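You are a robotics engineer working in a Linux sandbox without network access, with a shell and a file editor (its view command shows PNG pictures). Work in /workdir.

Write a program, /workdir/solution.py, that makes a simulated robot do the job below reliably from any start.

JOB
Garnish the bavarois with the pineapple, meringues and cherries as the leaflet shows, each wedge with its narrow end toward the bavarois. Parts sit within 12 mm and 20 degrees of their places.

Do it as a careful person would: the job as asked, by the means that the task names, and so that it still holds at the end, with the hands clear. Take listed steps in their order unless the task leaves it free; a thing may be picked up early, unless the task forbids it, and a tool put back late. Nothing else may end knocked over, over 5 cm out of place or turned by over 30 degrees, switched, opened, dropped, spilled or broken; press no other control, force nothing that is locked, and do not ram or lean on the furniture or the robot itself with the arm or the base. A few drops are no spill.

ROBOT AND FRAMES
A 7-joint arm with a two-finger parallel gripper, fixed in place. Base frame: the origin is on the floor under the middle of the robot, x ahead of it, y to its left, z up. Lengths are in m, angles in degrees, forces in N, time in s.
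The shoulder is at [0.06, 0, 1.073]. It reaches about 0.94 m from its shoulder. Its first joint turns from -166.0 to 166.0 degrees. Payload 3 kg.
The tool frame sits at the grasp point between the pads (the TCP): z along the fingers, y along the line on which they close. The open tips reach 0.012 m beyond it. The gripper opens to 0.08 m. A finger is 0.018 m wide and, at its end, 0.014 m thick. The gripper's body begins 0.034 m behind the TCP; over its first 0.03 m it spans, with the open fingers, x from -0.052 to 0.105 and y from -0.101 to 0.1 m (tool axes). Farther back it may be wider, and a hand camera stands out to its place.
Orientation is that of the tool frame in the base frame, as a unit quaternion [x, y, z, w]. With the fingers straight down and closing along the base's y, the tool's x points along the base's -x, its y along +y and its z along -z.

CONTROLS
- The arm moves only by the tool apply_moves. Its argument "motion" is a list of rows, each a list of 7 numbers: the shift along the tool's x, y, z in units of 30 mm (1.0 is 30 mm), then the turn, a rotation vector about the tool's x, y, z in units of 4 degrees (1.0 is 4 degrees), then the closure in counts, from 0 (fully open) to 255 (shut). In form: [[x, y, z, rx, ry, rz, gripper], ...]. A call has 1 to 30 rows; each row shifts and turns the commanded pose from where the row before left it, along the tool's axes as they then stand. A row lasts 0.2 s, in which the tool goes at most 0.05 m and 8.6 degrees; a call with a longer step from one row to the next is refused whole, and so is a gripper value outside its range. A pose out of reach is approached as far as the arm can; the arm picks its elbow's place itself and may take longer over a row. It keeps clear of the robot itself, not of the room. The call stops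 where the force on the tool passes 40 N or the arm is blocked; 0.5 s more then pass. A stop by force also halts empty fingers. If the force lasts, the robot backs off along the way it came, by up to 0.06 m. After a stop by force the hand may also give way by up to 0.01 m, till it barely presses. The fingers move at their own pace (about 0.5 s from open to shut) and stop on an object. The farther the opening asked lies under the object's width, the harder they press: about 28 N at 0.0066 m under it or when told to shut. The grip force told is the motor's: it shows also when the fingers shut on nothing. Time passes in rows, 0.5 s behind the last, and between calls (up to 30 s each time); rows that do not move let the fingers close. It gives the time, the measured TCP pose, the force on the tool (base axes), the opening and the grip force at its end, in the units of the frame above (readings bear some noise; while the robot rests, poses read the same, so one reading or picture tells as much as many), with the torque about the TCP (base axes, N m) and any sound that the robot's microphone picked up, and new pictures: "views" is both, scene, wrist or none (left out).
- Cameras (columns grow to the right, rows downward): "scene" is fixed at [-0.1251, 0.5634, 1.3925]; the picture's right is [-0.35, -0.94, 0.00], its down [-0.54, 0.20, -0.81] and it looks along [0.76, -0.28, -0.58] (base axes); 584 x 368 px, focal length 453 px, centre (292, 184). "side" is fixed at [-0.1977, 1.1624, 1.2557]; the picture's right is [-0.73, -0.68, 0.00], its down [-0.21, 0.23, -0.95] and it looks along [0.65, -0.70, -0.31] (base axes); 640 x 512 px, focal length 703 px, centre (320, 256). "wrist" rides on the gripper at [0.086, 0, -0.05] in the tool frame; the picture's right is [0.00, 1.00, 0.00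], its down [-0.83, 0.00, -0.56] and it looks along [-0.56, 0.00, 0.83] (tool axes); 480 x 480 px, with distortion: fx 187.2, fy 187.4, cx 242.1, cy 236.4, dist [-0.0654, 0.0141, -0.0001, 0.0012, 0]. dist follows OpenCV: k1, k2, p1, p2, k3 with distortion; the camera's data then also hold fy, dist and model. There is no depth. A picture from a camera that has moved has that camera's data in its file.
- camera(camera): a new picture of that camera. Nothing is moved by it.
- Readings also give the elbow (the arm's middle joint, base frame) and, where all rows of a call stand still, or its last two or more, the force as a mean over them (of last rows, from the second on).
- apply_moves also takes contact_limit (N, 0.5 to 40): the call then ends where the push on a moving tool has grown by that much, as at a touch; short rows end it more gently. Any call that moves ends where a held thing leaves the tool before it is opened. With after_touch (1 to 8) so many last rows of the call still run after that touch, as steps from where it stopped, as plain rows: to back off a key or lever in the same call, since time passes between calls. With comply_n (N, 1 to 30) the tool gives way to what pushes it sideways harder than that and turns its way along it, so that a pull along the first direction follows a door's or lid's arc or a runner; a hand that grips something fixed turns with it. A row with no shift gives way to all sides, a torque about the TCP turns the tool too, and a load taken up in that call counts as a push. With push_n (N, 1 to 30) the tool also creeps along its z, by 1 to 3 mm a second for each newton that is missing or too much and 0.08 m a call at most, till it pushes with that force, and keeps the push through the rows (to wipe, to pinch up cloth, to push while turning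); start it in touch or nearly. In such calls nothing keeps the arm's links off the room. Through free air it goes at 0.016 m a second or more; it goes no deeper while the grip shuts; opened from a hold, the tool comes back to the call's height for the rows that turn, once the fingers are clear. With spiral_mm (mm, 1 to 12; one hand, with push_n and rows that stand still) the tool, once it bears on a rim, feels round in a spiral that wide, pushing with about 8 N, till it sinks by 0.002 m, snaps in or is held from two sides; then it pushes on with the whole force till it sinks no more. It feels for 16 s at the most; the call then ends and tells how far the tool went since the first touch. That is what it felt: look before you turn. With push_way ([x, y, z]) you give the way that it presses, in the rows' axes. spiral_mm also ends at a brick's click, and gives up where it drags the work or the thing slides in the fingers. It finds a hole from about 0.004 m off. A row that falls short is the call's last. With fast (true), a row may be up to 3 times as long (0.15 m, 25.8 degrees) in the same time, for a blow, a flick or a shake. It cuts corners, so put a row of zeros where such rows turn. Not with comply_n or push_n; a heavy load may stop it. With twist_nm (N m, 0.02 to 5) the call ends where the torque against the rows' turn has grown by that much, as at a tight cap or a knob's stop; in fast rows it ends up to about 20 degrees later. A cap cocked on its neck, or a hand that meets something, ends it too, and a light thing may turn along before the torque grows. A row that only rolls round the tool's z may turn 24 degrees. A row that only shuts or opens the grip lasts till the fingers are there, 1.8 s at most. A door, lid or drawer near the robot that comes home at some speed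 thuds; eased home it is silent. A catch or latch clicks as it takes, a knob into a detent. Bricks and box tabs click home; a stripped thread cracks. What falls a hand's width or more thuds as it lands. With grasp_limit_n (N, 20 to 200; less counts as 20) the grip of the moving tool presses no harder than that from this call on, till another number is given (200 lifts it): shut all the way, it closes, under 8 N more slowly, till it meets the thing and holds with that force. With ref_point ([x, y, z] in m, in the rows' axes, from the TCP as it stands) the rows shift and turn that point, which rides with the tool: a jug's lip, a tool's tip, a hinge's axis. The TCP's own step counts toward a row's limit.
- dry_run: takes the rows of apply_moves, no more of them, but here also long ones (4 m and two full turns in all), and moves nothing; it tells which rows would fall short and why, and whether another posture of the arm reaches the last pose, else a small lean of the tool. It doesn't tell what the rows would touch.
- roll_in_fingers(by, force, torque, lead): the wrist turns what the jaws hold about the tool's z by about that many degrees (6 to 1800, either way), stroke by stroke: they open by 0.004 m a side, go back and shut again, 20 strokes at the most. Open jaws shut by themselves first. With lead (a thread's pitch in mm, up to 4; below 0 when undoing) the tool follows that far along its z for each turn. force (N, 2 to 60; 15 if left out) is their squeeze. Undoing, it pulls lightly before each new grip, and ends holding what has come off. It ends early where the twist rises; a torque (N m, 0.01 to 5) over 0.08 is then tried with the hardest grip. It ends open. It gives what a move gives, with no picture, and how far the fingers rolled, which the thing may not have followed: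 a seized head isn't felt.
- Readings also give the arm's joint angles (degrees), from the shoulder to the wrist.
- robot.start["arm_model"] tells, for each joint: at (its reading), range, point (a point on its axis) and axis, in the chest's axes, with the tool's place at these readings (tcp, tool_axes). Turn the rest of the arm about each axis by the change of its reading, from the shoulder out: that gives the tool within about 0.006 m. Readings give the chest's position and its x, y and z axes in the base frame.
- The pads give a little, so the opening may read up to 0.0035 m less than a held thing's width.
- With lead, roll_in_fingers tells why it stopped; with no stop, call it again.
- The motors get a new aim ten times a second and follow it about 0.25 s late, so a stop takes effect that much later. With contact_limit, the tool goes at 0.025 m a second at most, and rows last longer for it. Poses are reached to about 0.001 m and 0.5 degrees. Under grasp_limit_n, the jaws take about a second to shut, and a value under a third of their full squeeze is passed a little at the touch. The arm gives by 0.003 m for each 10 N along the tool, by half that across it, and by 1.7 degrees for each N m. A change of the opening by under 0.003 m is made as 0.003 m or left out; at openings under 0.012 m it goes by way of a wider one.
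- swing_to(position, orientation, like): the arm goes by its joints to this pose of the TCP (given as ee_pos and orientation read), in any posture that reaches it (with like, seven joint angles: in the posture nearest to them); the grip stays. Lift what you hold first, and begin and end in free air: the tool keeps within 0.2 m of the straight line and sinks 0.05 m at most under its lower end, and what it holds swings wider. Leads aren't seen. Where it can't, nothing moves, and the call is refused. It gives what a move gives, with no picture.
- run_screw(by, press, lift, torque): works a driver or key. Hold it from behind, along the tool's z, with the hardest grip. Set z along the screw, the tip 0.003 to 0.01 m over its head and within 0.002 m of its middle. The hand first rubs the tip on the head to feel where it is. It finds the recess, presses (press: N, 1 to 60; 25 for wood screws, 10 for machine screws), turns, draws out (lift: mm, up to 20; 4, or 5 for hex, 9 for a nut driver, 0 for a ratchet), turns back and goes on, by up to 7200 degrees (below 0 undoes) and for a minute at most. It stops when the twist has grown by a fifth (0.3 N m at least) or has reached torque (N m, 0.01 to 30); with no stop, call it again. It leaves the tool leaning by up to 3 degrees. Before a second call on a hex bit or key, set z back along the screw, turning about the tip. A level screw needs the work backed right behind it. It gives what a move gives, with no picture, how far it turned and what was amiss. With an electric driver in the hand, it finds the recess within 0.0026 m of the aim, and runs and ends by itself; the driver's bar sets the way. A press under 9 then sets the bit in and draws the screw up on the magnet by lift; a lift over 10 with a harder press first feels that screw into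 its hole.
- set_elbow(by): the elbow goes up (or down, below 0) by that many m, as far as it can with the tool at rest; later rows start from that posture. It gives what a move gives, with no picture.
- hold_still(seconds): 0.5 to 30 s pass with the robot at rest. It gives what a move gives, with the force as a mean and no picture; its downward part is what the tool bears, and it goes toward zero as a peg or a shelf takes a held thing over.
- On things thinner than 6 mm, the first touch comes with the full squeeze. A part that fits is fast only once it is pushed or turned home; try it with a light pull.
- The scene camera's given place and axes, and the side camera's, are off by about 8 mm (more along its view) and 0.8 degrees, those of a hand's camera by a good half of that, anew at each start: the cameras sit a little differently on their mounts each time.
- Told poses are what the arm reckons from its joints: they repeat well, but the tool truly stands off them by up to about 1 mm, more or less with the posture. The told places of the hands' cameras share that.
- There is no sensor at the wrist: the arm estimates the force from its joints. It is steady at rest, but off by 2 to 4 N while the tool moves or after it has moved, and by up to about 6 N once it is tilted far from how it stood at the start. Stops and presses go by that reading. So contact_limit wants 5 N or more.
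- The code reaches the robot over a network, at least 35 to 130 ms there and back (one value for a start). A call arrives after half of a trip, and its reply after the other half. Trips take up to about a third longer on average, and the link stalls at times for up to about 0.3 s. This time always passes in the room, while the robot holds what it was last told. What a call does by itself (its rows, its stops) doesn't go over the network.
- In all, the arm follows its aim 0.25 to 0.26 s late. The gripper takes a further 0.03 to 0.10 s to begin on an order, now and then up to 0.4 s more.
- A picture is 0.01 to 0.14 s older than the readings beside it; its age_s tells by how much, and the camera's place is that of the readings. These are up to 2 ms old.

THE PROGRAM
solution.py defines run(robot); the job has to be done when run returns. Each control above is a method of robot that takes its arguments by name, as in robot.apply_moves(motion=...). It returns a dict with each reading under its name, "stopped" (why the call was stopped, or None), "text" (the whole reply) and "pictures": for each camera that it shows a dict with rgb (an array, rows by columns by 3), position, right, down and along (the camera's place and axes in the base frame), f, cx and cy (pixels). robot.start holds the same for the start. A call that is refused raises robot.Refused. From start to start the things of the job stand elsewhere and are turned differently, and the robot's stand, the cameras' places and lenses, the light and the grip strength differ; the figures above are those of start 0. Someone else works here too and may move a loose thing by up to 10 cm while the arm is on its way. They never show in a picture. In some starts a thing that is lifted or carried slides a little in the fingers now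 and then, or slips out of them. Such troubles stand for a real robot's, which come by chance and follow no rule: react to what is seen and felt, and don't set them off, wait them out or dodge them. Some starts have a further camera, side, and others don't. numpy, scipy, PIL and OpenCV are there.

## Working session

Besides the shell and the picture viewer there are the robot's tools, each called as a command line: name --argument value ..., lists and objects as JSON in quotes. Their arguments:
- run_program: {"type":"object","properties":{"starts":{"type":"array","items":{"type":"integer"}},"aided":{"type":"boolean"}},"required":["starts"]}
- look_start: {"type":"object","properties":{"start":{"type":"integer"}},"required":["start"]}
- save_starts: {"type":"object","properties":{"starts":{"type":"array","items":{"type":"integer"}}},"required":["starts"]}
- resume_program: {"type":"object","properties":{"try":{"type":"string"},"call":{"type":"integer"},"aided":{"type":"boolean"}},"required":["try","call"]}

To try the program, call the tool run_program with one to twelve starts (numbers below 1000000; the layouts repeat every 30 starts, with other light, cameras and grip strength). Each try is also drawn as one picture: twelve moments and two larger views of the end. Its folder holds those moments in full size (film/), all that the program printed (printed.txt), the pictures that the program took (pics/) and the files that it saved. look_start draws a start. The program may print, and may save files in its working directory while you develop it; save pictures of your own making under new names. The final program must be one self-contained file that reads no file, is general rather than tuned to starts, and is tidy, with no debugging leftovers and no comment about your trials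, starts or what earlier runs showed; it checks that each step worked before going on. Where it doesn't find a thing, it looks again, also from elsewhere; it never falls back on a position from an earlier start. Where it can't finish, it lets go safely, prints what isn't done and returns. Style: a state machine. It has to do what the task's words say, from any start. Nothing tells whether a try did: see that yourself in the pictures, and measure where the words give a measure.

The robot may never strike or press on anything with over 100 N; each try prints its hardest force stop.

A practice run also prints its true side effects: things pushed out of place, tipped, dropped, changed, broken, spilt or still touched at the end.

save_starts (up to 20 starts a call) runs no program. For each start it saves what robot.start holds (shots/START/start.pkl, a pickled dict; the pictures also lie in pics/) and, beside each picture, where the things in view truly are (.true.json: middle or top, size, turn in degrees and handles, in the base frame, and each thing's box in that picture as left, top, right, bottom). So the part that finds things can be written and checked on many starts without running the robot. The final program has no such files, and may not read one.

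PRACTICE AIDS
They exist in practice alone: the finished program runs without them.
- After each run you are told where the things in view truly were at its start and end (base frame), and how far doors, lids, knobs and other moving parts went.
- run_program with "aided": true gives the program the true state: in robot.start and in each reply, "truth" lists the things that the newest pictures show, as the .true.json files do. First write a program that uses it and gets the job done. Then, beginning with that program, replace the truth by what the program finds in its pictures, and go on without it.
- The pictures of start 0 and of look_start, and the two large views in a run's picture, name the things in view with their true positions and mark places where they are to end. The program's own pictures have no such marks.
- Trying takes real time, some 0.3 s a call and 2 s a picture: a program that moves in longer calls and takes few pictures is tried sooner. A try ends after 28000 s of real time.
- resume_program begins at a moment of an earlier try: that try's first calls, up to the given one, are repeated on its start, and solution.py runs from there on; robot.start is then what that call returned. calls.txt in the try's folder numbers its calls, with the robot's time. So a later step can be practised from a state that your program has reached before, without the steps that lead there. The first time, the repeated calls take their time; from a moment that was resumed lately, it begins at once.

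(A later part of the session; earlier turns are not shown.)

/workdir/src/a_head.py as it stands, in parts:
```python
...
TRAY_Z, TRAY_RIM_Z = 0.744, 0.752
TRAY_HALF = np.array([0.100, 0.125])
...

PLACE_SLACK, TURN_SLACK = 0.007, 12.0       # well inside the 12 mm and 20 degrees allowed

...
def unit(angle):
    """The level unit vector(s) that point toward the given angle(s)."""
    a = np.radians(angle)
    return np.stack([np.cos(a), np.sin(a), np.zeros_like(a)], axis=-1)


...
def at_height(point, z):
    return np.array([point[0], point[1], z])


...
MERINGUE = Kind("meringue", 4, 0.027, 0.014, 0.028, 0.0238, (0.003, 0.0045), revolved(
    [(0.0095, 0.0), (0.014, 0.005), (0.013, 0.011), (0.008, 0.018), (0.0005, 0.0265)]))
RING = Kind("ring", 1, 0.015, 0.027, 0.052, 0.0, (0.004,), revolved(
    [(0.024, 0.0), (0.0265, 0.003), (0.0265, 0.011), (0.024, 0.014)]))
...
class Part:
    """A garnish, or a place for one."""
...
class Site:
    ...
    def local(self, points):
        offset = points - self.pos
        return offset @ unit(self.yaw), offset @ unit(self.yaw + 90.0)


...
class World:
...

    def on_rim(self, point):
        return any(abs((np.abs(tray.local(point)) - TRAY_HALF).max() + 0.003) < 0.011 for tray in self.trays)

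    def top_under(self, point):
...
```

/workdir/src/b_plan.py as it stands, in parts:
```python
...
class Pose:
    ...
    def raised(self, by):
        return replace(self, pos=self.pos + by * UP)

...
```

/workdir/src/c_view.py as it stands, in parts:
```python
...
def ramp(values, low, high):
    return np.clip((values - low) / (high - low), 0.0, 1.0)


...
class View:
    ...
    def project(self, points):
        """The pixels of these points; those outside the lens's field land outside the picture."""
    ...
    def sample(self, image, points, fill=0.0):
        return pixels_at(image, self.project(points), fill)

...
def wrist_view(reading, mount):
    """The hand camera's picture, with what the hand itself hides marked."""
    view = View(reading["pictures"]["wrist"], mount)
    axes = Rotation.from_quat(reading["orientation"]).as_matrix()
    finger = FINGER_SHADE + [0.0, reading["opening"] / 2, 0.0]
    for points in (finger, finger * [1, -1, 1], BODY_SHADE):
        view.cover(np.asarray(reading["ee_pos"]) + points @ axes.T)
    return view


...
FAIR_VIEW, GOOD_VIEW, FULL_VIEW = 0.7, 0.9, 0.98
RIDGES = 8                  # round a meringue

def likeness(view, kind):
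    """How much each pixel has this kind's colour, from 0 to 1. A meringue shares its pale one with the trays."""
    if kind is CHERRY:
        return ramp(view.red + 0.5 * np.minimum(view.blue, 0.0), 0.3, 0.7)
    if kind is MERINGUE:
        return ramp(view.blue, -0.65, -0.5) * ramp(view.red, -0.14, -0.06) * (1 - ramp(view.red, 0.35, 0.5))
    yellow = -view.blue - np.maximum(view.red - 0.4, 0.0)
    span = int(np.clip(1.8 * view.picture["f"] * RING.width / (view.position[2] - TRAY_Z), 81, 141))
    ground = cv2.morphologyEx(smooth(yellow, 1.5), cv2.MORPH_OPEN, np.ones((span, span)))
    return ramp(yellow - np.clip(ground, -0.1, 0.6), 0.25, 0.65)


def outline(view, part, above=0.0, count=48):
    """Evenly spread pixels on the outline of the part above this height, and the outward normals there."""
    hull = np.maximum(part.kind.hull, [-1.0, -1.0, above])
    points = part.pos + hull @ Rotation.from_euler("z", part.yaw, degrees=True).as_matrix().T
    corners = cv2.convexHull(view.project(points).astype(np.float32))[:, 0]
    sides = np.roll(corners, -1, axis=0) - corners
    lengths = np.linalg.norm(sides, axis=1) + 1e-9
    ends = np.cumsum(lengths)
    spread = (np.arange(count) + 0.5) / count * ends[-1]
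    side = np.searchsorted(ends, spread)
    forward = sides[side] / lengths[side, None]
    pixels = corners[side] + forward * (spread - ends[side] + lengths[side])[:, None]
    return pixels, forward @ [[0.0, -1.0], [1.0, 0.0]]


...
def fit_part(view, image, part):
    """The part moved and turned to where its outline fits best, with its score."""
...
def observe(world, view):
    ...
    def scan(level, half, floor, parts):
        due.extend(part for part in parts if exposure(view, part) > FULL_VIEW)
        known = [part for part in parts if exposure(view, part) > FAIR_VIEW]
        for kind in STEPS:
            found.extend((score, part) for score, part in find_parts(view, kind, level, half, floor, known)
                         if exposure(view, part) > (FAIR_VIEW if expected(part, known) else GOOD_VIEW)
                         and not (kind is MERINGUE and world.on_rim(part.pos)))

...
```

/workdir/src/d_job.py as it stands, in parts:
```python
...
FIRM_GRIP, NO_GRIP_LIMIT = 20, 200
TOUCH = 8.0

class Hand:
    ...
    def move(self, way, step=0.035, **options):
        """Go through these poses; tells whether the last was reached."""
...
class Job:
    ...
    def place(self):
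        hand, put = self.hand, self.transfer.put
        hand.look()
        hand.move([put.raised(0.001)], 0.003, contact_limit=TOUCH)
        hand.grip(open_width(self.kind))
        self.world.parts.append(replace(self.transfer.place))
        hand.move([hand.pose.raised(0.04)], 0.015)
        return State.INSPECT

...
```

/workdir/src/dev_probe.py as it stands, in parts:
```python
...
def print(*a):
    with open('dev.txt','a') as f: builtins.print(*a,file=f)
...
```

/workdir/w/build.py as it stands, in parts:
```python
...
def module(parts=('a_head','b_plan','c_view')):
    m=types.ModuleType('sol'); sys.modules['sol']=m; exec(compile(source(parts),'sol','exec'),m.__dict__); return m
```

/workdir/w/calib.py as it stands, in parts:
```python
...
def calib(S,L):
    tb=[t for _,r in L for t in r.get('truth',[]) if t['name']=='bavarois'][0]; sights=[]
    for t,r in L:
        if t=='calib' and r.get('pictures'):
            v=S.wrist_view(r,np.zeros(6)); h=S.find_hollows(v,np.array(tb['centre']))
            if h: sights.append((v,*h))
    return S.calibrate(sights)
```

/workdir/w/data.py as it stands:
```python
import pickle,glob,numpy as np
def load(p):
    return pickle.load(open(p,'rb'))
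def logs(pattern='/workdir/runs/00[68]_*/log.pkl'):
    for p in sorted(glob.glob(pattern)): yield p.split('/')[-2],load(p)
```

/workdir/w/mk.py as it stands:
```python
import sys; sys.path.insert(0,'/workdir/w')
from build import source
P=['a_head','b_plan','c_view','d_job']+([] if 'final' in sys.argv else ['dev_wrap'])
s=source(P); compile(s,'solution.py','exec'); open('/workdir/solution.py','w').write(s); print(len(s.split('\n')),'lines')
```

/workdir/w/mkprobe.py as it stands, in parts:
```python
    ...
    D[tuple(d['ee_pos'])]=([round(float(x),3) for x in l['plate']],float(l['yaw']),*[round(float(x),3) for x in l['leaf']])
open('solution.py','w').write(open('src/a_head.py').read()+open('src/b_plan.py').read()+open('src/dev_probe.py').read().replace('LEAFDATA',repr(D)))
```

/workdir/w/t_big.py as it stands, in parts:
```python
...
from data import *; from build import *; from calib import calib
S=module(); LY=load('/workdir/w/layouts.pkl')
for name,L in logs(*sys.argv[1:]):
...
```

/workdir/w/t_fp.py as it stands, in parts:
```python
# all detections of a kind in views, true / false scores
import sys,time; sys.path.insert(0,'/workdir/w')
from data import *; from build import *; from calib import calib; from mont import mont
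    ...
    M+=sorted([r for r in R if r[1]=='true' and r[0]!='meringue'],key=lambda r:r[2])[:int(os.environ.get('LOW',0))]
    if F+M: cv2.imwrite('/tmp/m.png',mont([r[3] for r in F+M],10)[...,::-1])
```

View /workdir/runs/016_start0/film.png

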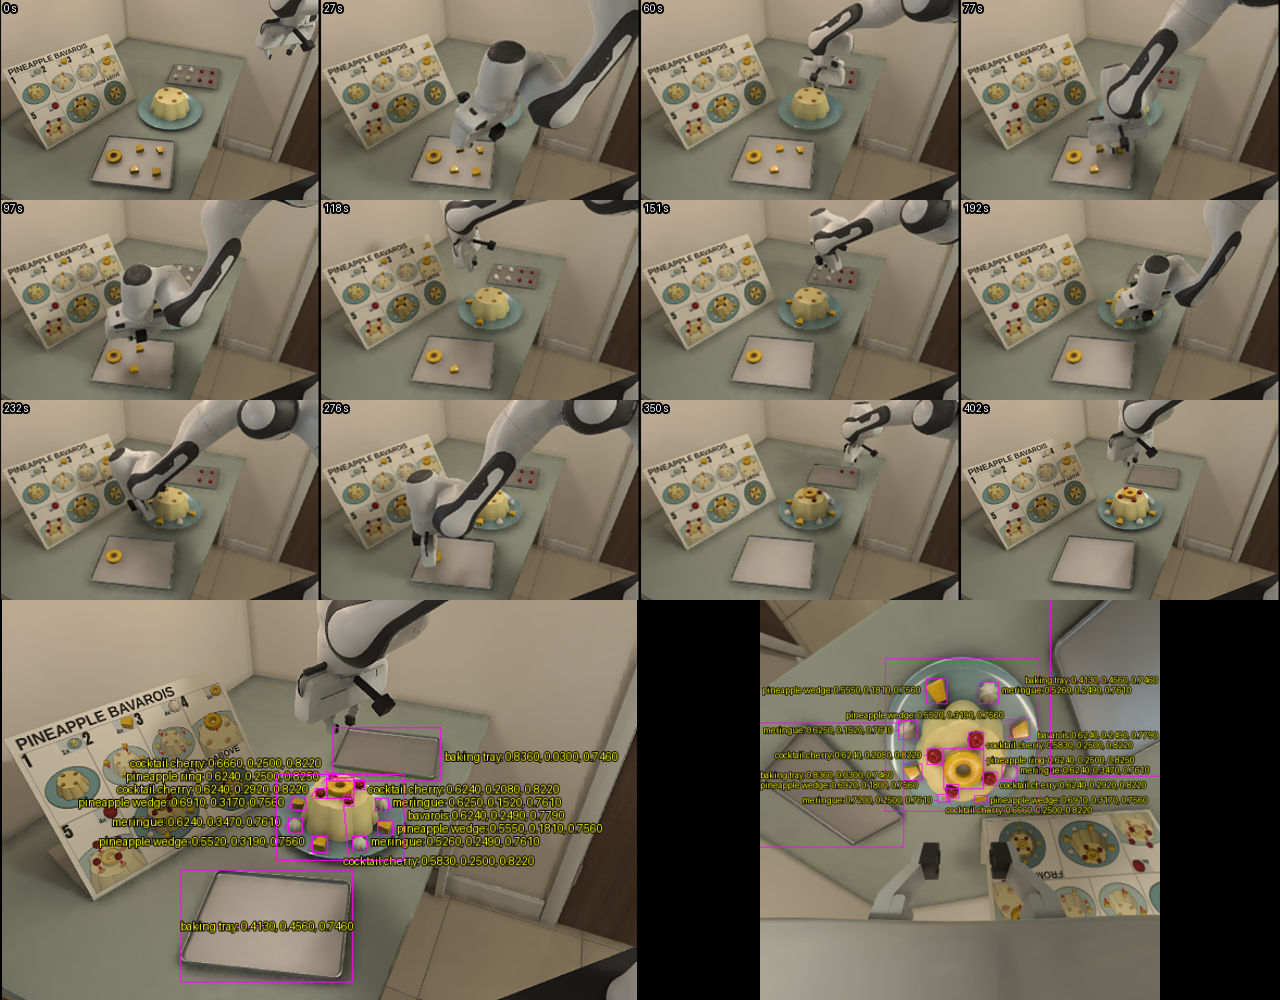

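```bash
cd /workdir && cat > /tmp/q.py <<'EOF'
import sys; sys.path.insert(0,'/workdir/w')
from data import *; from build import *; from calib import calib
import cv2
S=module(); ims=[]
L=load('/workdir/runs/016_start0/log.pkl'); mount,site,e=calib(S,L)
for i in (150,178,192,194,208,210):
    while not L[i][1].get('pictures'): i+=1
    r=L[i][1]; v=S.wrist_view(r,mount); im=S.likeness(v,S.RING)*v.clear; c=S.at_height(site.pos,0.818)
    sc,p=S.fit_part(v,im,S.Part(S.RING,c)); print(i,L[i][0],round(sc,2),(1000*(p.pos-c)).round(1),(v.position-c).round(3))
    m=v.project(c); h=0.07*187/np.linalg.norm(c-v.position); A=np.array([[h/100,0,m[0]-h],[0,h/100,m[1]-h]])
    y=-v.blue-np.maximum(v.red-0.4,0)
    ims.append(np.vstack([cv2.warpAffine(x,A,(200,200),flags=cv2.INTER_CUBIC|cv2.WARP_INVERSE_MAP) for x in(v.picture['rgb'],*[np.repeat((255*z).astype(np.uint8)[...,None],3,2) for z in(im,)])]))
    ring=c+0.018*S.unit(np.arange(0,360,30.))+0.015*S.UP; top=c+0.04*S.unit(site.yaw+45+np.arange(0,360,90.))
    print('   ring',v.sample(y,ring).round(1),'top',v.sample(y,top).round(2),'red',v.sample(v.red,ring).round(1))
cv2.imwrite('/tmp/m.png',np.hstack(ims)[...,::-1])
EOF
python3 /tmp/q.py
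```

```text
150 check 0.39 [0.7 1.9 0. ] [ 0.001 -0.001  0.202]
   ring [1.4 1.4 1.5 1.6 1.6 1.4 1.5 1.4 1.3 1.5 1.6 1.5] top [0.49 0.45 0.38 0.43] red [0.3 0.2 0.3 0.3 0.3 0.3 0.3 0.2 0.2 0.3 0.3 0.3]
178 check 0.3 [-0.4  0.8  0. ] [-0.001 -0.002  0.202]
   ring [1.3 1.2 1.1 1.2 1.4 1.3 1.4 1.4 1.3 1.4 1.5 1.4] top [0.41 0.44 0.39 0.44] red [0.3 0.2 0.3 0.3 0.3 0.3 0.3 0.2 0.2 0.2 0.3 0.3]
192 check 0.08 [0.7 0.4 0. ] [-0.001 -0.002  0.202]
   ring [1.3 1.2 1.1 1.3 1.4 1.3 1.4 1.4 1.3 1.4 1.5 1.4] top [0.4  0.43 0.38 0.44] red [0.3 0.2 0.3 0.3 0.3 0.3 0.3 0.2 0.2 0.2 0.3 0.3]
194 search 0.46 [0.  1.1 0. ] [-0.002 -0.001  0.133]
   ring [1.4 1.1 1.3 1.6 1.5 1.5 1.7 1.5 1.4 1.6 1.6 1.5] top [0.42 0.44 0.33 0.46] red [0.3 0.2 0.3 0.3 0.3 0.3 0.3 0.2 0.2 0.3 0.3 0.3]
208 check 0.07 [1.1 1.5 0. ] [ 0.001 -0.002  0.202]
   ring [1.2 1.2 1.4 1.5 1.5 1.4 1.5 1.4 1.3 1.5 1.5 1.4] top [0.45 0.42 0.38 0.43] red [0.3 0.2 0.3 0.3 0.3 0.3 0.3 0.2 0.2 0.3 0.3 0.3]
210 search 0.38 [-0.8  1.1  0. ] [0.    0.    0.132]
   ring [1.3 1.3 1.5 2.  1.8 1.6 1.6 1.6 1.4 1.7 1.7 1.6] top [0.45 0.45 0.31 0.44] red [0.3 0.2 0.3 0.3 0.3 0.3 0.3 0.2 0.2 0.2 0.3 0.3]
```

View /tmp/m.png

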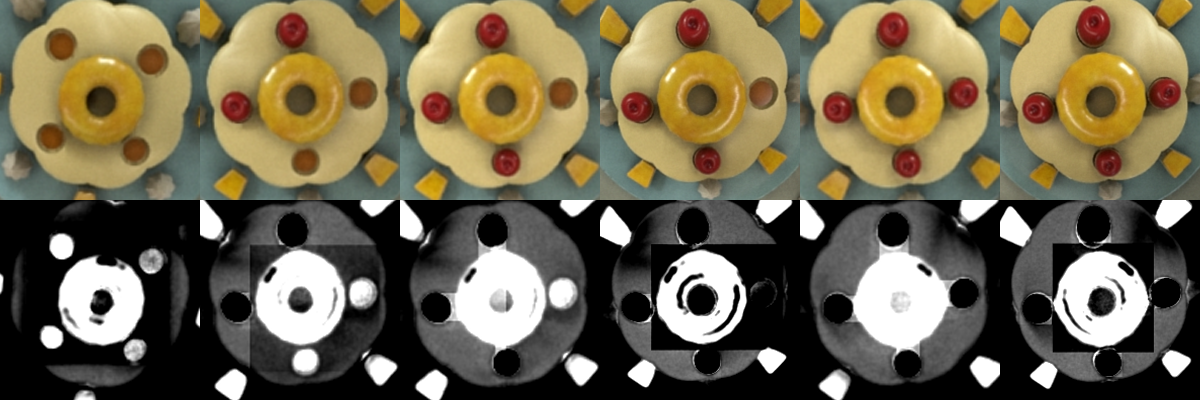

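```bash
cd /workdir && python3 - <<'EOF'
p='src/c_view.py'; s=open(p).read()
old=s[s.index("    span = int(np.clip(1.8"):s.index("def outline(")]
s=s.replace(old,'''    span = int(np.clip(2.6 * view.picture["f"] * RING.width / (view.position[2] - TRAY_Z), 61, 241)) | 1
    ground = cv2.medianBlur(np.uint8(255 * ramp(yellow, -0.1, 0.6)), span) * np.float32(0.7 / 255) - 0.1
    return cv2.morphologyEx(ramp(yellow - ground, 0.25, 0.65), cv2.MORPH_CLOSE, GLINT)


''')
s=s.replace("RIDGES = 8 ","GLINT = cv2.getStructuringElement(cv2.MORPH_ELLIPSE, (5, 5))\nRIDGES = 8 ")
s=s.replace("return ramp(view.blue, -0.65, -0.5) * ramp(view.red, -0.14, -0.06) * (1 - ramp(view.red, 0.35, 0.5))","""pale = ramp(view.blue, -0.65, -0.5) * ramp(view.red, -0.14, -0.06) * (1 - ramp(view.red, 0.35, 0.5))
        return pale * ramp(view.light - np.median(view.light), -1.0, -0.7)""")
open(p,'w').write(s)
EOF
python3 /tmp/q.py | grep -v ring; LOW=10 python3 w/t_fp.py 016,008 tray,hover,near,check,search
```

```text
150 check 0.37 [0.8 1.5 0. ] [ 0.001 -0.001  0.202]
178 check 0.36 [-0.4  0.   0. ] [-0.001 -0.002  0.202]
192 check 0.36 [0. 0. 0.] [-0.001 -0.002  0.202]
194 search 0.41 [0.  1.1 0. ] [-0.002 -0.001  0.133]
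208 check 0.3 [0.4 1.1 0. ] [ 0.001 -0.002  0.202]
210 search 0.41 [-0.3  0.8  0. ] [0.    0.    0.132]
cherry    true   n 116 [0.71 0.77 0.87 0.91 0.92 0.94 0.95] err [1.1 2.1 3.4] [0. 0. 0.]
meringue  false  n   1 [0.3 0.3 0.3 0.3 0.3 0.3 0.3]
meringue  miss   n   2 [0. 0. 0. 0. 0. 0. 0.]
meringue  true   n  82 [0.3  0.33 0.41 0.47 0.52 0.59 0.66] err [1.3 2.3 6.7] [0. 0. 0.]
ring      false  n   1 [0.84 0.84 0.84 0.84 0.84 0.84 0.84]
ring      miss   n   1 [0. 0. 0. 0. 0. 0. 0.]
ring      true   n  24 [0.32 0.4  0.57 0.7  0.79 0.82 0.92] err [1.4 2.  3.6] [0. 0. 0.]
wedge     miss   n   1 [0. 0. 0. 0. 0. 0. 0.]
wedge     true   n  85 [0.28 0.31 0.6  0.72 0.79 0.83 0.88] err [1.2 1.9 3.2] [1. 2. 5.]
```

View /tmp/m.png

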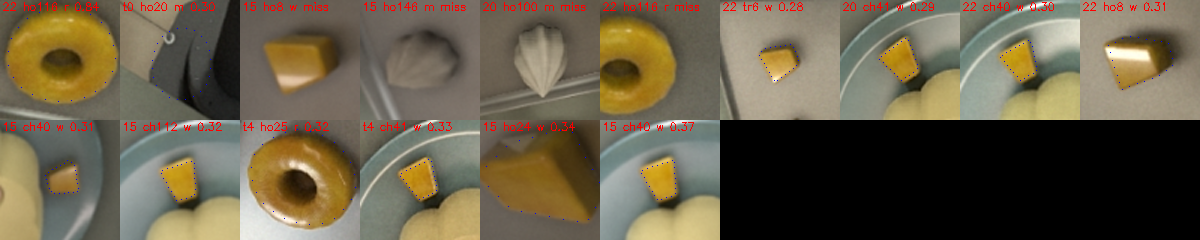

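```bash
cd /workdir && python3 - <<'EOF'
import pickle,numpy as np
Ly=pickle.load(open('w/layouts.pkl','rb')); print(type(Ly), list(Ly.items())[0] if isinstance(Ly,dict) else Ly[0])
p='src/a_head.py'; s=open(p).read()
s=s.replace('''    def on_rim(self, point):
        return any(abs((np.abs(tray.local(point)) - TRAY_HALF).max() + 0.003) < 0.011 for tray in self.trays)
''','''    def could_hold(self, point):
        """Whether a part could rest here: not on a tray's rim and not on the robot's own stand."""
        on_rim = any(abs((np.abs(tray.local(point)) - TRAY_HALF).max() + 0.003) < 0.009 for tray in self.trays)
        return not on_rim and np.hypot(*point[:2]) > STAND_RADIUS
''')
s=s.replace("PLACE_SLACK, TURN","STAND_RADIUS = 0.28\n\nPLACE_SLACK, TURN").replace("28.0\n\nSTAND","28.0\nSTAND")
open(p,'w').write(s)
p='src/c_view.py'; s=open(p).read()
s=s.replace("and not (kind is MERINGUE and world.on_rim(part.pos)))","and (kind is not MERINGUE or world.could_hold(part.pos)))")
open(p,'w').write(s)
p='src/d_job.py'; s=open(p).read()
s=s.replace("hand.move([put.raised(0.001)], 0.003, contact_limit=TOUCH)","hand.move([put.raised(0.0015)], 0.003, contact_limit=TOUCH)").replace("TOUCH = 8.0","TOUCH = 6.0")
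open(p,'w').write(s)
EOF
python3 w/t_fp.py 016 hover | grep merin; python3 w/mk.py
```

```text
<class 'dict'> (0, {'plate': array([0.624, 0.249]), 'yaw': -45.0, 'leaf': (np.float64(0.6840000000000004), np.float64(0.5410000000000006), np.float64(-65.17905169479272)), 'things': [{'name': 'pineapple ring', 'centre': [0.448, 0.523, 0.751], 'size': [0.054, 0.051, 0.015], 'yaw': -28.0, 'tilt': 0, 'foot_top_z': [0.744, 0.759], 'box': [192, 275, 223, 302]}, {'name': 'pineapple wedge', 'centre': [0.418, 0.369, 0.752], 'size': [0.026, 0.027, 0.016], 'yaw': -8.0, 'tilt': 0, 'foot_top_z': [0.744, 0.76], 'box': [285, 268, 299, 285]}, {'name': 'meringue', 'centre': [0.921, 0.074, 0.757], 'size': [0.028, 0.027, 0.027], 'yaw': -35.0, 'tilt': 0, 'foot_top_z': [0.744, 0.771], 'box': [323, 121, 333, 131]}, {'name': 'cocktail cherry', 'centre': [0.853, -0.024, 0.753], 'size': [0.02, 0.02, 0.018], 'yaw': -35.0, 'tilt': 0, 'foot_top_z': [0.744, 0.761], 'box': [366, 128, 373, 135]}, {'name': 'pineapple wedge', 'centre': [0.338, 0.411, 0.752], 'size': [0.026, 0.027, 0.016], 'yaw': 72.0, 'tilt': 0, 'foot_top_z': [0.744, 0.76], 'box': [278, 308, 294, 326]}, {'name': 'meringue', 'centre': [0.848, 0.125, 0.757], 'size': [0.028, 0.027, 0.027], 'yaw': -35.0, 'tilt': 0, 'foot_top_z': [0.744, 0.771], 'box': [317, 136, 327, 147]}, {'name': 'cocktail cherry', 'centre': [0.779, 0.028, 0.753], 'size': [0.02, 0.02, 0.018], 'yaw': -35.0, 'tilt': 0, 'foot_top_z': [0.744, 0.761], 'box': [362, 143, 369, 151]}, {'name': 'pineapple wedge', 'centre': [0.451, 0.433, 0.752], 'size': [0.026, 0.027, 0.016], 'yaw': 177.0, 'tilt': 0, 'foot_top_z': [0.744, 0.76], 'box': [249, 265, 263, 282]}, {'name': 'meringue', 'centre': [0.886, 0.023, 0.757], 'size': [0.028, 0.027, 0.027], 'yaw': -35.0, 'tilt': 0, 'foot_top_z': [0.744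, 0.771], 'box': [344, 123, 354, 134]}, {'name': 'cocktail cherry', 'centre': [0.823, -0.067, 0.753], 'size': [0.02, 0.02, 0.018], 'yaw': -35.0, 'tilt': 0, 'foot_top_z': [0.744, 0.761], 'box': [385, 130, 392, 137]}, {'name': 'pineapple wedge', 'centre': [0.372, 0.475, 0.752], 'size': [0.026, 0.027, 0.016], 'yaw': -88.0, 'tilt': 0, 'foot_top_z': [0.744, 0.76], 'box': [236, 302, 254, 321]}, {'name': 'meringue', 'centre': [0.812, 0.075, 0.757], 'size': [0.028, 0.027, 0.027], 'yaw': -35.0, 'tilt': 0, 'foot_top_z': [0.744, 0.771], 'box': [339, 139, 350, 150]}, {'name': 'cocktail cherry', 'centre': [0.749, -0.016, 0.753], 'size': [0.02, 0.02, 0.018], 'yaw': -35.0, 'tilt': 0, 'foot_top_z': [0.744, 0.761], 'box': [382, 146, 389, 154]}, {'name': 'bavarois', 'centre': [0.624, 0.249, 0.779], 'size': [0.264, 0.264, 0.078], 'yaw': -45.0, 'tilt': 0, 'foot_top_z': [0.74, 0.818], 'box': [252, 160, 369, 239]}]})
meringue  false  n   1 [0.3 0.3 0.3 0.3 0.3 0.3 0.3]
meringue  true   n  12 [0.39 0.4  0.42 0.46 0.49 0.52 0.52] err [1.3 4.3 6.7] [0. 0. 0.]
1284 lines
```

run_program --starts '[1,2,3,20,24,29]' --aided true

```text
start 1: the program ran to its end; ended at 423 s after 216 calls; force stops 0; side effects: garnish cherry3 broken; picture: runs/017_start1/film.png
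truly, at the start (base frame, m): pineapple ring middle [-0.001, 0.619, 0.751], turned -8.0 degrees; pineapple wedge middle [0.023, 0.465, 0.752], turned 12.0 degrees; meringue middle [0.627, 0.638, 0.757], turned 9.0 degrees; cocktail cherry middle [0.646, 0.521, 0.753], turned 9.0 degrees; pineapple wedge middle [-0.067, 0.477, 0.752], turned 92.0 degrees; meringue middle [0.538, 0.624, 0.757], turned 9.0 degrees; cocktail cherry middle [0.557, 0.506, 0.753], turned 9.0 degrees; pineapple wedge middle [0.033, 0.536, 0.752], turned -163.0 degrees; meringue middle [0.637, 0.577, 0.757], turned 9.0 degrees; cocktail cherry middle [0.655, 0.468, 0.753], turned 9.0 degrees; pineapple wedge middle [-0.057, 0.549, 0.752], turned -68.0 degrees; meringue middle [0.548, 0.562, 0.757], turned 9.0 degrees; cocktail cherry middle [0.566, 0.454, 0.753], turned 9.0 degrees; bavarois middle [0.315, 0.568, 0.779], turned 0.0 degrees; baking tray middle [-0.012, 0.545, 0.746], turned -8.0 degrees
truly, at the end (base frame, m): pineapple ring middle [0.315, 0.566, 0.825], turned -22.0 degrees; pineapple wedge middle [0.316, 0.663, 0.756], turned 91.0 degrees; meringue middle [0.383, 0.499, 0.761], turned 101.0 degrees; cocktail cherry middle [0.286, 0.598, 0.822], turned -46.0 degrees; pineapple wedge middle [0.412, 0.569, 0.756], turned -2.0 degrees; meringue middle [0.248, 0.501, 0.761], turned -71.0 degrees; cocktail cherry middle [0.345, 0.597, 0.822], turned -16.0 degrees; pineapple wedge middle [0.218, 0.568, 0.756], turned 179.0 degrees; meringue middle [0.247, 0.638, 0.761], turned -82.0 degrees; cocktail cherry middle [0.345, 0.538, 0.822], turned 63.0 degrees; pineapple wedge middle [0.315, 0.469, 0.756], turned -90.0 degrees; meringue middle [0.384, 0.636, 0.761], turned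 -82.0 degrees; cocktail cherry middle [0.285, 0.538, 0.822], turned -32.0 degrees; bavarois middle [0.315, 0.568, 0.779], turned 0.0 degrees; leaflet middle [0.049, 0.846, 0.873], turned -7.0 degrees; baking tray middle [-0.012, 0.545, 0.746], turned -8.0 degrees
The bavarois is garnished.

start 2: the program ran to its end; ended at 403 s after 202 calls; force stops 0; side effects: garnish cherry0 broken; garnish cherry1 broken; picture: runs/017_start2/film.png
truly, at the start (base frame, m): pineapple ring middle [0.338, 0.486, 0.751], turned -66.0 degrees; pineapple wedge middle [0.218, 0.384, 0.752], turned -46.0 degrees; meringue middle [0.803, 0.035, 0.757], turned -46.0 degrees; cocktail cherry middle [0.718, -0.048, 0.753], turned -46.0 degrees; pineapple wedge middle [0.182, 0.467, 0.752], turned 34.0 degrees; meringue middle [0.741, 0.1, 0.757], turned -46.0 degrees; cocktail cherry middle [0.655, 0.017, 0.753], turned -46.0 degrees; pineapple wedge middle [0.284, 0.413, 0.752], turned 139.0 degrees; meringue middle [0.759, -0.008, 0.757], turned -46.0 degrees; cocktail cherry middle [0.679, -0.084, 0.753], turned -46.0 degrees; pineapple wedge middle [0.248, 0.496, 0.752], turned -126.0 degrees; meringue middle [0.696, 0.057, 0.757], turned -46.0 degrees; cocktail cherry middle [0.617, -0.02, 0.753], turned -46.0 degrees
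truly, at the end (base frame, m): pineapple ring middle [0.518, 0.214, 0.825], turned -64.0 degrees; pineapple wedge middle [0.451, 0.147, 0.756], turned -132.0 degrees; meringue middle [0.421, 0.215, 0.761], turned 72.0 degrees; cocktail cherry middle [0.519, 0.257, 0.822], turned 10.0 degrees; pineapple wedge middle [0.589, 0.144, 0.756], turned -50.0 degrees; meringue middle [0.519, 0.312, 0.761], turned -5.0 degrees; cocktail cherry middle [0.561, 0.214, 0.822], turned -70.0 degrees; pineapple wedge middle [0.449, 0.283, 0.756], turned 134.0 degrees; meringue middle [0.616, 0.214, 0.761], turned -92.0 degrees; cocktail cherry middle [0.477, 0.215, 0.822], turned -78.0 degrees; pineapple wedge middle [0.59, 0.286, 0.756], turned 45.0 degrees; meringue middle [0.52, 0.117, 0.761], turned -163.0 degrees; cocktail cherry middle [0.519, 0.173, 0.822], turned 17.0 degrees; bavarois middle [0.518, 0.214, 0.779], turned -45.0 degrees; leaflet middle [0.616, 0.546, 0.873], turned -55.0 degrees; baking tray middle [0.269, 0.456, 0.746], turned -66.0 degrees
The bavarois is garnished.

start 3: the program ran to its end; ended at 381 s after 200 calls; force stops 0; side effects: garnish cherry0 broken; picture: runs/017_start3/film.png
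truly, at the start (base frame, m): pineapple ring middle [0.112, 0.56, 0.751], turned -4.0 degrees; pineapple wedge middle [0.147, 0.407, 0.752], turned 16.0 degrees; meringue middle [0.69, 0.549, 0.757], turned 15.0 degrees; cocktail cherry middle [0.722, 0.434, 0.753], turned 15.0 degrees; pineapple wedge middle [0.057, 0.413, 0.752], turned 96.0 degrees; meringue middle [0.603, 0.525, 0.757], turned 15.0 degrees; cocktail cherry middle [0.635, 0.41, 0.753], turned 15.0 degrees; pineapple wedge middle [0.151, 0.479, 0.752], turned -159.0 degrees; meringue middle [0.707, 0.489, 0.757], turned 15.0 degrees; cocktail cherry middle [0.736, 0.383, 0.753], turned 15.0 degrees; pineapple wedge middle [0.062, 0.485, 0.752], turned -64.0 degrees; meringue middle [0.62, 0.465, 0.757], turned 15.0 degrees; cocktail cherry middle [0.649, 0.359, 0.753], turned 15.0 degrees; bavarois middle [0.365, 0.468, 0.779], turned 0.0 degrees; baking tray middle [0.669, 0.455, 0.746], turned 15.0 degrees; baking tray middle [0.107, 0.485, 0.746], turned -4.0 degrees
truly, at the end (base frame, m): pineapple ring middle [0.363, 0.467, 0.825], turned -25.0 degrees; pineapple wedge middle [0.264, 0.467, 0.756], turned 179.0 degrees; meringue middle [0.433, 0.398, 0.761], turned 73.0 degrees; cocktail cherry middle [0.394, 0.497, 0.822], turned -6.0 degrees; pineapple wedge middle [0.463, 0.467, 0.756], turned 1.0 degrees; meringue middle [0.433, 0.536, 0.761], turned -62.0 degrees; cocktail cherry middle [0.336, 0.438, 0.822], turned 7.0 degrees; pineapple wedge middle [0.364, 0.564, 0.756], turned 90.0 degrees; meringue middle [0.296, 0.535, 0.761], turned -46.0 degrees; cocktail cherry middle [0.334, 0.497, 0.822], turned 62.0 degrees; pineapple wedge middle [0.364, 0.369, 0.756], turned -90.0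 degrees; meringue middle [0.294, 0.397, 0.761], turned 118.0 degrees; cocktail cherry middle [0.394, 0.438, 0.822], turned 58.0 degrees; bavarois middle [0.365, 0.468, 0.779], turned 0.0 degrees; baking tray middle [0.107, 0.485, 0.746], turned -4.0 degrees; leaflet middle [0.105, 0.765, 0.873], turned -6.0 degrees
The bavarois is garnished.

start 20: the program ran to its end; ended at 463 s after 240 calls; force stops 0; side effects: none; picture: runs/017_start20/film.png
truly, at the start (base frame, m): pineapple ring middle [0.028, 0.672, 0.751], turned -2.0 degrees; pineapple wedge middle [0.068, 0.521, 0.752], turned 18.0 degrees; meringue middle [0.696, 0.621, 0.757], turned -3.0 degrees; cocktail cherry middle [0.69, 0.502, 0.753], turned -3.0 degrees; pineapple wedge middle [-0.021, 0.523, 0.752], turned 98.0 degrees; meringue middle [0.606, 0.625, 0.757], turned -3.0 degrees; cocktail cherry middle [0.601, 0.506, 0.753], turned -3.0 degrees; pineapple wedge middle [0.071, 0.593, 0.752], turned -157.0 degrees; meringue middle [0.693, 0.559, 0.757], turned -3.0 degrees; cocktail cherry middle [0.688, 0.449, 0.753], turned -3.0 degrees; pineapple wedge middle [-0.019, 0.595, 0.752], turned -62.0 degrees; meringue middle [0.603, 0.563, 0.757], turned -3.0 degrees; cocktail cherry middle [0.598, 0.453, 0.753], turned -3.0 degrees; bavarois middle [0.365, 0.568, 0.779], turned 0.0 degrees
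truly, at the end (base frame, m): pineapple ring middle [0.366, 0.569, 0.825], turned -24.0 degrees; pineapple wedge middle [0.268, 0.568, 0.756], turned -180.0 degrees; meringue middle [0.435, 0.499, 0.761], turned 94.0 degrees; cocktail cherry middle [0.336, 0.599, 0.822], turned 86.0 degrees; pineapple wedge middle [0.464, 0.567, 0.756], turned 1.0 degrees; meringue middle [0.296, 0.5, 0.761], turned -26.0 degrees; cocktail cherry middle [0.396, 0.538, 0.822], turned 60.0 degrees; pineapple wedge middle [0.366, 0.666, 0.756], turned 89.0 degrees; meringue middle [0.297, 0.638, 0.761], turned -85.0 degrees; cocktail cherry middle [0.336, 0.539, 0.822], turned -30.0 degrees; pineapple wedge middle [0.366, 0.469, 0.756], turned -88.0 degrees; meringue middle [0.435, 0.636, 0.761], turned -171.0 degrees; cocktail cherry middle [0.396, 0.597, 0.823], turned -29.0 degrees; bavarois middle [0.365, 0.568, 0.779], turned 0.0 degrees; baking tray middle [0.026, 0.597, 0.746], turned -2.0 degrees; leaflet middle [0.082, 0.897, 0.873], turned 7.0 degrees
The bavarois is garnished.

start 24: the program ran to its end; ended at 440 s after 235 calls; force stops 0; side effects: none; picture: runs/017_start24/film.png
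truly, at the start (base frame, m): pineapple ring middle [0.427, 0.495, 0.751], turned -36.0 degrees; pineapple wedge middle [0.375, 0.347, 0.752], turned -16.0 degrees; meringue middle [0.885, 0.059, 0.757], turned -36.0 degrees; cocktail cherry middle [0.815, -0.037, 0.753], turned -36.0 degrees; pineapple wedge middle [0.302, 0.401, 0.752], turned 64.0 degrees; meringue middle [0.813, 0.112, 0.757], turned -36.0 degrees; cocktail cherry middle [0.742, 0.016, 0.753], turned -36.0 degrees; pineapple wedge middle [0.417, 0.405, 0.752], turned 169.0 degrees; meringue middle [0.848, 0.009, 0.757], turned -36.0 degrees; cocktail cherry middle [0.783, -0.08, 0.753], turned -36.0 degrees; pineapple wedge middle [0.345, 0.459, 0.752], turned -96.0 degrees; meringue middle [0.776, 0.062, 0.757], turned -36.0 degrees; cocktail cherry middle [0.711, -0.026, 0.753], turned -36.0 degrees; baking tray middle [0.383, 0.434, 0.746], turned -36.0 degrees; bavarois middle [0.589, 0.214, 0.779], turned -45.0 degrees
truly, at the end (base frame, m): pineapple ring middle [0.589, 0.214, 0.825], turned -61.0 degrees; pineapple wedge middle [0.519, 0.283, 0.756], turned 134.0 degrees; meringue middle [0.588, 0.114, 0.761], turned 16.0 degrees; cocktail cherry middle [0.59, 0.257, 0.822], turned 38.0 degrees; pineapple wedge middle [0.658, 0.282, 0.756], turned 45.0 degrees; meringue middle [0.491, 0.216, 0.761], turned 65.0 degrees; cocktail cherry middle [0.547, 0.214, 0.822], turned -59.0 degrees; pineapple wedge middle [0.519, 0.145, 0.756], turned -137.0 degrees; meringue middle [0.685, 0.212, 0.761], turned 140.0 degrees; cocktail cherry middle [0.589, 0.173, 0.822], turned 11.0 degrees; pineapple wedge middle [0.655, 0.145, 0.756], turned -39.0 degrees; meringue middle [0.589, 0.311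, 0.761], turned -41.0 degrees; cocktail cherry middle [0.632, 0.214, 0.822], turned -74.0 degrees; bavarois middle [0.589, 0.214, 0.779], turned -45.0 degrees; baking tray middle [0.799, 0.017, 0.746], turned -36.0 degrees; baking tray middle [0.383, 0.434, 0.746], turned -36.0 degrees
The bavarois is garnished.

start 29: the program ran to its end; ended at 495 s after 272 calls; force stops 0; side effects: garnish meringue2 broken; picture: runs/017_start29/film.png
truly, at the start (base frame, m): pineapple ring middle [0.417, 0.478, 0.751], turned -35.0 degrees; pineapple wedge middle [0.366, 0.329, 0.752], turned -15.0 degrees; meringue middle [0.887, 0.057, 0.757], turned -40.0 degrees; cocktail cherry middle [0.811, -0.034, 0.753], turned -40.0 degrees; pineapple wedge middle [0.293, 0.382, 0.752], turned 65.0 degrees; meringue middle [0.818, 0.115, 0.757], turned -40.0 degrees; cocktail cherry middle [0.742, 0.024, 0.753], turned -40.0 degrees; pineapple wedge middle [0.408, 0.388, 0.752], turned 170.0 degrees; meringue middle [0.848, 0.01, 0.757], turned -40.0 degrees; cocktail cherry middle [0.777, -0.075, 0.753], turned -40.0 degrees; pineapple wedge middle [0.335, 0.44, 0.752], turned -95.0 degrees; meringue middle [0.778, 0.067, 0.757], turned -40.0 degrees; cocktail cherry middle [0.708, -0.017, 0.753], turned -40.0 degrees; baking tray middle [0.373, 0.417, 0.746], turned -35.0 degrees
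truly, at the end (base frame, m): pineapple ring middle [0.417, 0.478, 0.751], turned -35.0 degrees; pineapple wedge middle [0.657, 0.283, 0.756], turned 44.0 degrees; meringue middle [0.887, 0.057, 0.757], turned -40.0 degrees; cocktail cherry middle [0.811, -0.034, 0.753], turned -40.0 degrees; pineapple wedge middle [0.657, 0.147, 0.756], turned -46.0 degrees; meringue middle [0.818, 0.115, 0.757], turned -40.0 degrees; cocktail cherry middle [0.742, 0.024, 0.753], turned -40.0 degrees; pineapple wedge middle [0.521, 0.283, 0.756], turned 133.0 degrees; meringue middle [0.855, 0.021, 0.757], turned -45.0 degrees; cocktail cherry middle [0.777, -0.075, 0.753], turned -40.0 degrees; pineapple wedge middle [0.519, 0.146, 0.756], turned -136.0 degrees; meringue middle [0.686, 0.214, 0.761], turned -132.0 degrees; cocktail cherry middle [0.708, -0.017, 0.753], turned -40.0 degrees; bavarois middle [0.589, 0.214, 0.779], turned -45.0 degrees; baking tray middle [0.798, 0.021, 0.746], turned -40.0 degrees; baking tray middle [0.373, 0.417, 0.746], turned -35.0 degrees
Not done; still to be placed: 3 of 4 (meringue), 1 of 1 (ring), 4 of 4 (cherry).
```

```bash
cd /workdir; for s in 1 2 3 20 24; do echo "== $s"; awk '/approach cherry/{f=1} f' runs/017_start$s/dev.txt | grep 'grasp   >\|carry   >\|!\|choose  > approach' | cut -c1-135; done
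```

```text
== 1
  305  152 choose  > approach cherry [0.557 0.506 0.744] -> [0.345 0.598 0.816] cost 0.37 lean 0 h 17.0 turn 22 -22
  321  156 grasp   > carry    open 15.6/17.0 rel [0.1 0.4 7.4] tilt 0
  324  159 carry   > place    open 15.6/16.8 rel [ 0.3 -0.3  7.2] tilt 0
  331  166 choose  > approach cherry [0.567 0.454 0.744] -> [0.286 0.538 0.816] cost 0.39 lean 0 h 17.0 turn 45 -22
  345  170 grasp   > carry    open 14.7/17.4 rel [0.3 0.3 7.4] tilt 1
  348  173 carry   > place    open 14.4/17.7 rel [ 0.7 -0.1  7.3] tilt 1
  356  180 choose  > approach cherry [0.655 0.468 0.744] -> [0.345 0.538 0.816] cost 0.41 lean 0 h 17.0 turn 45 75
  369  184 grasp   > carry    open 15.6/17.3 rel [-0.9 -0.2  7.4] tilt 0
  372  187 carry   > place    open 15.6/17.2 rel [-0.1  0.3  8.3] tilt 0
  380  194 choose  > approach meringue [0.268 0.518 0.816] -> [0.246 0.638 0.748] cost 0.64 lean 25 h 17.7 turn -14 59
  396  202 choose  > approach cherry [0.647 0.521 0.744] -> [0.286 0.598 0.816] cost 0.49 lean 7 h 18.0 turn 149 67
  412  207 grasp   > carry    open 15.6/17.1 rel [-0.5 -0.1  9.6] tilt 1
  416  210 carry   > place    open 15.6/17.0 rel [-0.2 -0.2  9.4] tilt 1
== 2
  299  147 choose  > approach cherry [ 0.718 -0.048  0.744] -> [0.519 0.256 0.816] cost 0.37 lean 0 h 17.0 turn 22 60
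  316  151 grasp   > carry    open 15.2/16.9 rel [0.5 0.1 8.2] tilt 1
  320  154 carry   > place    open 14.6/17.3 rel [-0.3  0.5  7.9] tilt 1
  328  161 choose  > approach cherry [0.655 0.016 0.744] -> [0.561 0.214 0.816] cost 0.38 lean 0 h 17.0 turn 22 -22
  342  165 grasp   > carry    open 14.6/17.6 rel [-0.3  0.7  8.2] tilt 1
  345  168 carry   > place    open 14.6/17.4 rel [ 0.2 -0.2  8.4] tilt 1
  352  175 choose  > approach cherry [ 0.679 -0.084  0.744] -> [0.477 0.214 0.816] cost 0.38 lean 0 h 17.0 turn 37 -30
  367  179 grasp   > carry    open 15.2/16.6 rel [0.5 0.4 8.4] tilt 1
  371  182 carry   > place    open 15.2/17.2 rel [ 0.3 -0.   8.2] tilt 1
  378  189 choose  > approach cherry [ 0.617 -0.02   0.744] -> [0.519 0.172 0.816] cost 0.39 lean 0 h 17.0 turn 30 67
  392  193 grasp   > carry    open 16.4/17.5 rel [-0.3  1.   8.1] tilt 0
  395  196 carry   > place    open 16.4/17.3 rel [-0.2  0.3  8. ] tilt 0
== 3
  279  145 choose  > approach cherry [0.649 0.359 0.744] -> [0.394 0.438 0.816] cost 0.36 lean 0 h 17.0 turn 60 82
  295  149 grasp   > carry    open 16.2/18.0 rel [ 0.3 -0.2  7.5] tilt 2
  298  152 carry   > place    open 16.2/18.2 rel [-0.4  0.2  7.5] tilt 2
  306  159 choose  > approach cherry [0.634 0.41  0.744] -> [0.335 0.438 0.816] cost 0.39 lean 0 h 17.0 turn 22 -7
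  321  163 grasp   > carry    open 16.2/18.1 rel [-0.2 -0.4  7.1] tilt 2
  324  166 carry   > place    open 16.2/17.5 rel [-0.8 -1.1  7.3] tilt 2
  332  173 choose  > approach cherry [0.721 0.434 0.744] -> [0.394 0.497 0.816] cost 0.50 lean -15 h 18.9 turn 30 -15
  345  177 grasp   > carry    open 15.1/18.1 rel [2.2 0.1 9.5] tilt 2
  349  180 carry   > place    open 15.1/18.0 rel [ 2.1 -0.5  9.5] tilt 2
  357  187 choose  > approach cherry [0.736 0.383 0.744] -> [0.334 0.497 0.816] cost 0.50 lean 0 h 17.0 turn 60 75
  370  191 grasp   > carry    open 16.2/17.5 rel [ 0.  -0.1  7.5] tilt 2
  374  194 carry   > place    open 16.2/17.4 rel [-0.2  0.6  7.5] tilt 3
== 20
  361  185 choose  > approach cherry [0.601 0.506 0.744] -> [0.396 0.538 0.816] cost 0.37 lean 0 h 17.0 turn 22 75
  378  189 grasp   > carry    open 16.5/16.6 rel [1.  0.8 8.6] tilt 0
  382  192 carry   > place    open 16.0/18.8 rel [ 0.8 -0.4  7.9] tilt 0
  389  199 choose  > approach cherry [0.599 0.453 0.744] -> [0.396 0.597 0.816] cost 0.40 lean 0 h 17.0 turn 30 -15
  404  203 grasp   > carry    open 16.0/18.0 rel [-1.2  0.1  8.2] tilt 1
  407  206 carry   > place    open 16.0/16.9 rel [-2.5  0.  12. ] tilt 1
   ! carry 409.4 [0.3961, 0.5971, 0.8367] [0.1, 1.1, 0.8] 0.016 17.2 ["stopped in row 9: the force on the tool changed by as much as wa
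  414  213 choose  > approach cherry [0.689 0.448 0.744] -> [0.336 0.538 0.816] cost 0.40 lean 0 h 17.0 turn 37 -15
  428  217 grasp   > carry    open 15.5/17.4 rel [-1.4  0.4  7.3] tilt 1
  432  220 carry   > place    open 15.2/17.6 rel [-1.  -0.3  6.9] tilt 1
  439  227 choose  > approach cherry [0.691 0.501 0.744] -> [0.336 0.598 0.816] cost 0.52 lean -15 h 18.9 turn 15 75
  452  231 grasp   > carry    open 16.3/17.0 rel [ 0.8  0.3 10.2] tilt 8
  456  234 carry   > place    open 16.3/17.2 rel [ 0.5 -0.1  9.3] tilt 8
== 24
  342  180 choose  > approach cherry [0.741 0.015 0.744] -> [0.546 0.213 0.816] cost 0.35 lean 0 h 17.0 turn 22 -22
  358  184 grasp   > carry    open 16.9/17.1 rel [-1.   1.2  8.3] tilt 3
  361  187 carry   > place    open 16.9/17.5 rel [-0.3  1.2  8.5] tilt 3
  368  194 choose  > approach cherry [ 0.782 -0.082  0.744] -> [0.588 0.171 0.816] cost 0.38 lean 0 h 17.0 turn 45 67
  382  198 grasp   > carry    open 15.9/18.1 rel [-1.8  0.9  8. ] tilt 2
  386  201 carry   > place    open 15.9/18.3 rel [-1.4 -0.2  7.3] tilt 2
  393  208 choose  > approach cherry [ 0.814 -0.038  0.744] -> [0.589 0.255 0.816] cost 0.39 lean 0 h 17.0 turn 22 67
  406  212 grasp   > carry    open 15.6/17.3 rel [-1.8  0.7  9. ] tilt 5
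  410  215 carry   > place    open 15.5/16.8 rel [-2.  -0.2  8.2] tilt 5
  417  222 choose  > approach cherry [ 0.709 -0.026  0.744] -> [0.63  0.213 0.816] cost 0.38 lean 0 h 17.0 turn 37 -22
  430  226 grasp   > carry    open 16.5/16.9 rel [-2.2  1.3 11.1] tilt 3
  433  229 carry   > place    open 16.6/16.8 rel [-1.5  1.3 10.4] tilt 3
```

```bash
cd /workdir && awk '/approach meringue/{f=1} f' runs/017_start29/dev.txt | cut -c1-220 | head -40; for s in 1 2 3 20 24 29; do echo "== $s"; grep '!\|search  >\|recover >\|> choose   err' runs/017_start$s/dev.txt | cut -c1-150 | head -12; done
```

```text
  176   94 choose  > approach meringue [0.776 0.07  0.744] -> [0.686 0.215 0.748] cost 0.45 lean 20 h 17.4 turn 82 -22
  186   94 approach> align    err [ 1.5 -2.6] n 4414
  188   96 align   > grasp    err [ 1.7 -2.6] n 4414
  194   98 grasp   > carry    open 25.0/7.9 rel [ 1.7 -0.4  5.1] tilt 0
  198  101 carry   > place    open 25.0/7.8 rel [ 0.2 -0.6  4.6] tilt 0
  203  102 place   > inspect  
  205  106 inspect > choose   placed [ 0.2 -1.4] n 4414
  205  108 choose  > approach meringue [0.846 0.012 0.744] -> [0.588 0.314 0.748] cost 0.51 lean 20 h 17.4 turn 180 59
  218  108 approach> align    err [ 1.  -1.6] n 4414
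  220  111 align   > grasp    err [ 0.9 -1.7] n 4414
   ! grasp 224.3 [0.8461, 0.0113, 0.7619] [-1.4, -1.8, -1.6] 0.0232 2.1 ['stopped in row 2: the held thing left the tool; the commanded pose is now the measured one']
  226  113 grasp   > recover  open 23.6/0.0 rel [-1.   1.7 30.6] tilt 0
  231  116 recover > choose    n 4414
  231  120 choose  > approach meringue [0.855 0.013 0.744] -> [0.588 0.314 0.748] cost 0.58 lean 20 h 17.4 turn 180 59
  236  120 approach> align    err [ 0.  -3.5] n 4414
  238  122 align   > grasp    err [-0.5 -2. ] n 4414
  242  124 grasp   > recover  open 23.6/0.0 rel [-0.   1.7  4.1] tilt 0
  247  126 recover > choose    n 4414
  247  130 choose  > approach meringue [0.854 0.011 0.744] -> [0.588 0.314 0.748] cost 0.56 lean 20 h 17.4 turn 172 59
  254  130 approach> align    err [-0.2 -3.5] n 4414
  255  132 align   > grasp    err [-0.2 -2. ] n 4414
  259  134 grasp   > recover  open 23.6/0.0 rel [0.4 2.  4.1] tilt 0
  264  136 recover > choose    n 4414
  264  140 choose  > approach meringue [0.854 0.012 0.744] -> [0.588 0.314 0.748] cost 0.56 lean 20 h 17.4 turn 180 59
  270  140 approach> align    err [-0.2 -1.2] n 4414
  274  142 align   > choose   err [-0.2 -1.2] n 4414
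  274  145 choose  > approach meringue [0.858 0.015 0.744] -> [0.588 0.314 0.748] cost 0.64 lean 20 h 17.4 turn 180 59
  278  145 approach> align    err [-0.3 -0.9] n 4414
  280  147 align   > grasp    err [-0.4 -0.7] n 4414
  284  149 grasp   > recover  open 23.6/0.1 rel [-0.1  0.9  4.9] tilt 0
  289  151 recover > choose    n 4414
  289  155 choose  > approach meringue [0.855 0.011 0.744] -> [0.588 0.314 0.748] cost 0.57 lean 20 h 17.4 turn 172 59
  295  155 approach> align    err [-0.  -1.7] n 4414
  296  157 align   > grasp    err [-0.6 -1.9] n 4414
  300  159 grasp   > recover  open 23.6/0.0 rel [0.5 2.  4.6] tilt 0
  306  161 recover > choose    n 4414
  306  165 choose  > approach meringue [0.855 0.011 0.744] -> [0.588 0.314 0.748] cost 0.57 lean 20 h 17.4 turn 172 59
  312  165 approach> align    err [-0.3 -3.8] n 4414
  313  167 align   > grasp    err [-0.3 -1.9] n 4414
  317  169 grasp   > recover  open 23.6/0.0 rel [1.  2.3 4.4] tilt 0
== 1
   73   33 search  > choose    n 4514
  387  194 approach> choose   err [-19.7 -16.9] n 4314
  393  196 search  > choose    n 4413
  396  200 search  > choose    n 4414
== 2
   ! carry 238.1 [0.5199, 0.1157, 0.7696] [2.5, -1.3, -0.6] 0.0256 6.8 ["stopped in row 9: the force on the tool changed by as much as was asked; the 
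== 3
   ! carry 274.1 [0.3632, 0.4681, 0.8345] [-0.2, -2.0, 1.9] 0.0484 19.1 ["stopped in row 10: the force on the tool changed by as much as was asked; th
== 20
   ! carry 137.2 [0.3669, 0.4699, 0.7934] [0.2, 1.0, 2.1] 0.0095 0.0 ['stopped in row 18: the held thing left the tool; the commanded pose is now the 
  142   69 recover > choose    n 4414
  338  167 recover > choose    n 4414
   ! carry 409.4 [0.3961, 0.5971, 0.8367] [0.1, 1.1, 0.8] 0.016 17.2 ["stopped in row 9: the force on the tool changed by as much as was asked; the co
== 24
   99   49 align   > choose   err [-69.9  17.2] y-4 n 3414
  101   52 search  > choose    n 4414
  107   54 approach> choose   err [-0.1  0.9] y0 n 3414
  110   56 search  > choose    n 4414
  114   58 approach> choose   err [0.1 1.4] y0 n 3414
  118   60 search  > choose    n 4414
  122   62 approach> choose   err [0.1 1.6] y0 n 3414
  125   64 search  > choose    n 4414
  129   66 approach> choose   err [0.  1.3] y1 n 3414
  133   68 search  > choose    n 4414
  137   70 approach> choose   err [0.  1.6] y1 n 3414
  140   72 search  > choose    n 4414
== 29
   77   35 align   > choose   err [42.9 57.2] y-176 n 4414
   ! grasp 224.3 [0.8461, 0.0113, 0.7619] [-1.4, -1.8, -1.6] 0.0232 2.1 ['stopped in row 2: the held thing left the tool; the commanded pose is now th
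  231  116 recover > choose    n 4414
  247  126 recover > choose    n 4414
  264  136 recover > choose    n 4414
  274  142 align   > choose   err [-0.2 -1.2] n 4414
  289  151 recover > choose    n 4414
  306  161 recover > choose    n 4414
  322  171 recover > choose    n 4414
  339  181 recover > choose    n 4414
  356  191 recover > choose    n 4414
  373  201 recover > choose    n 4414
```

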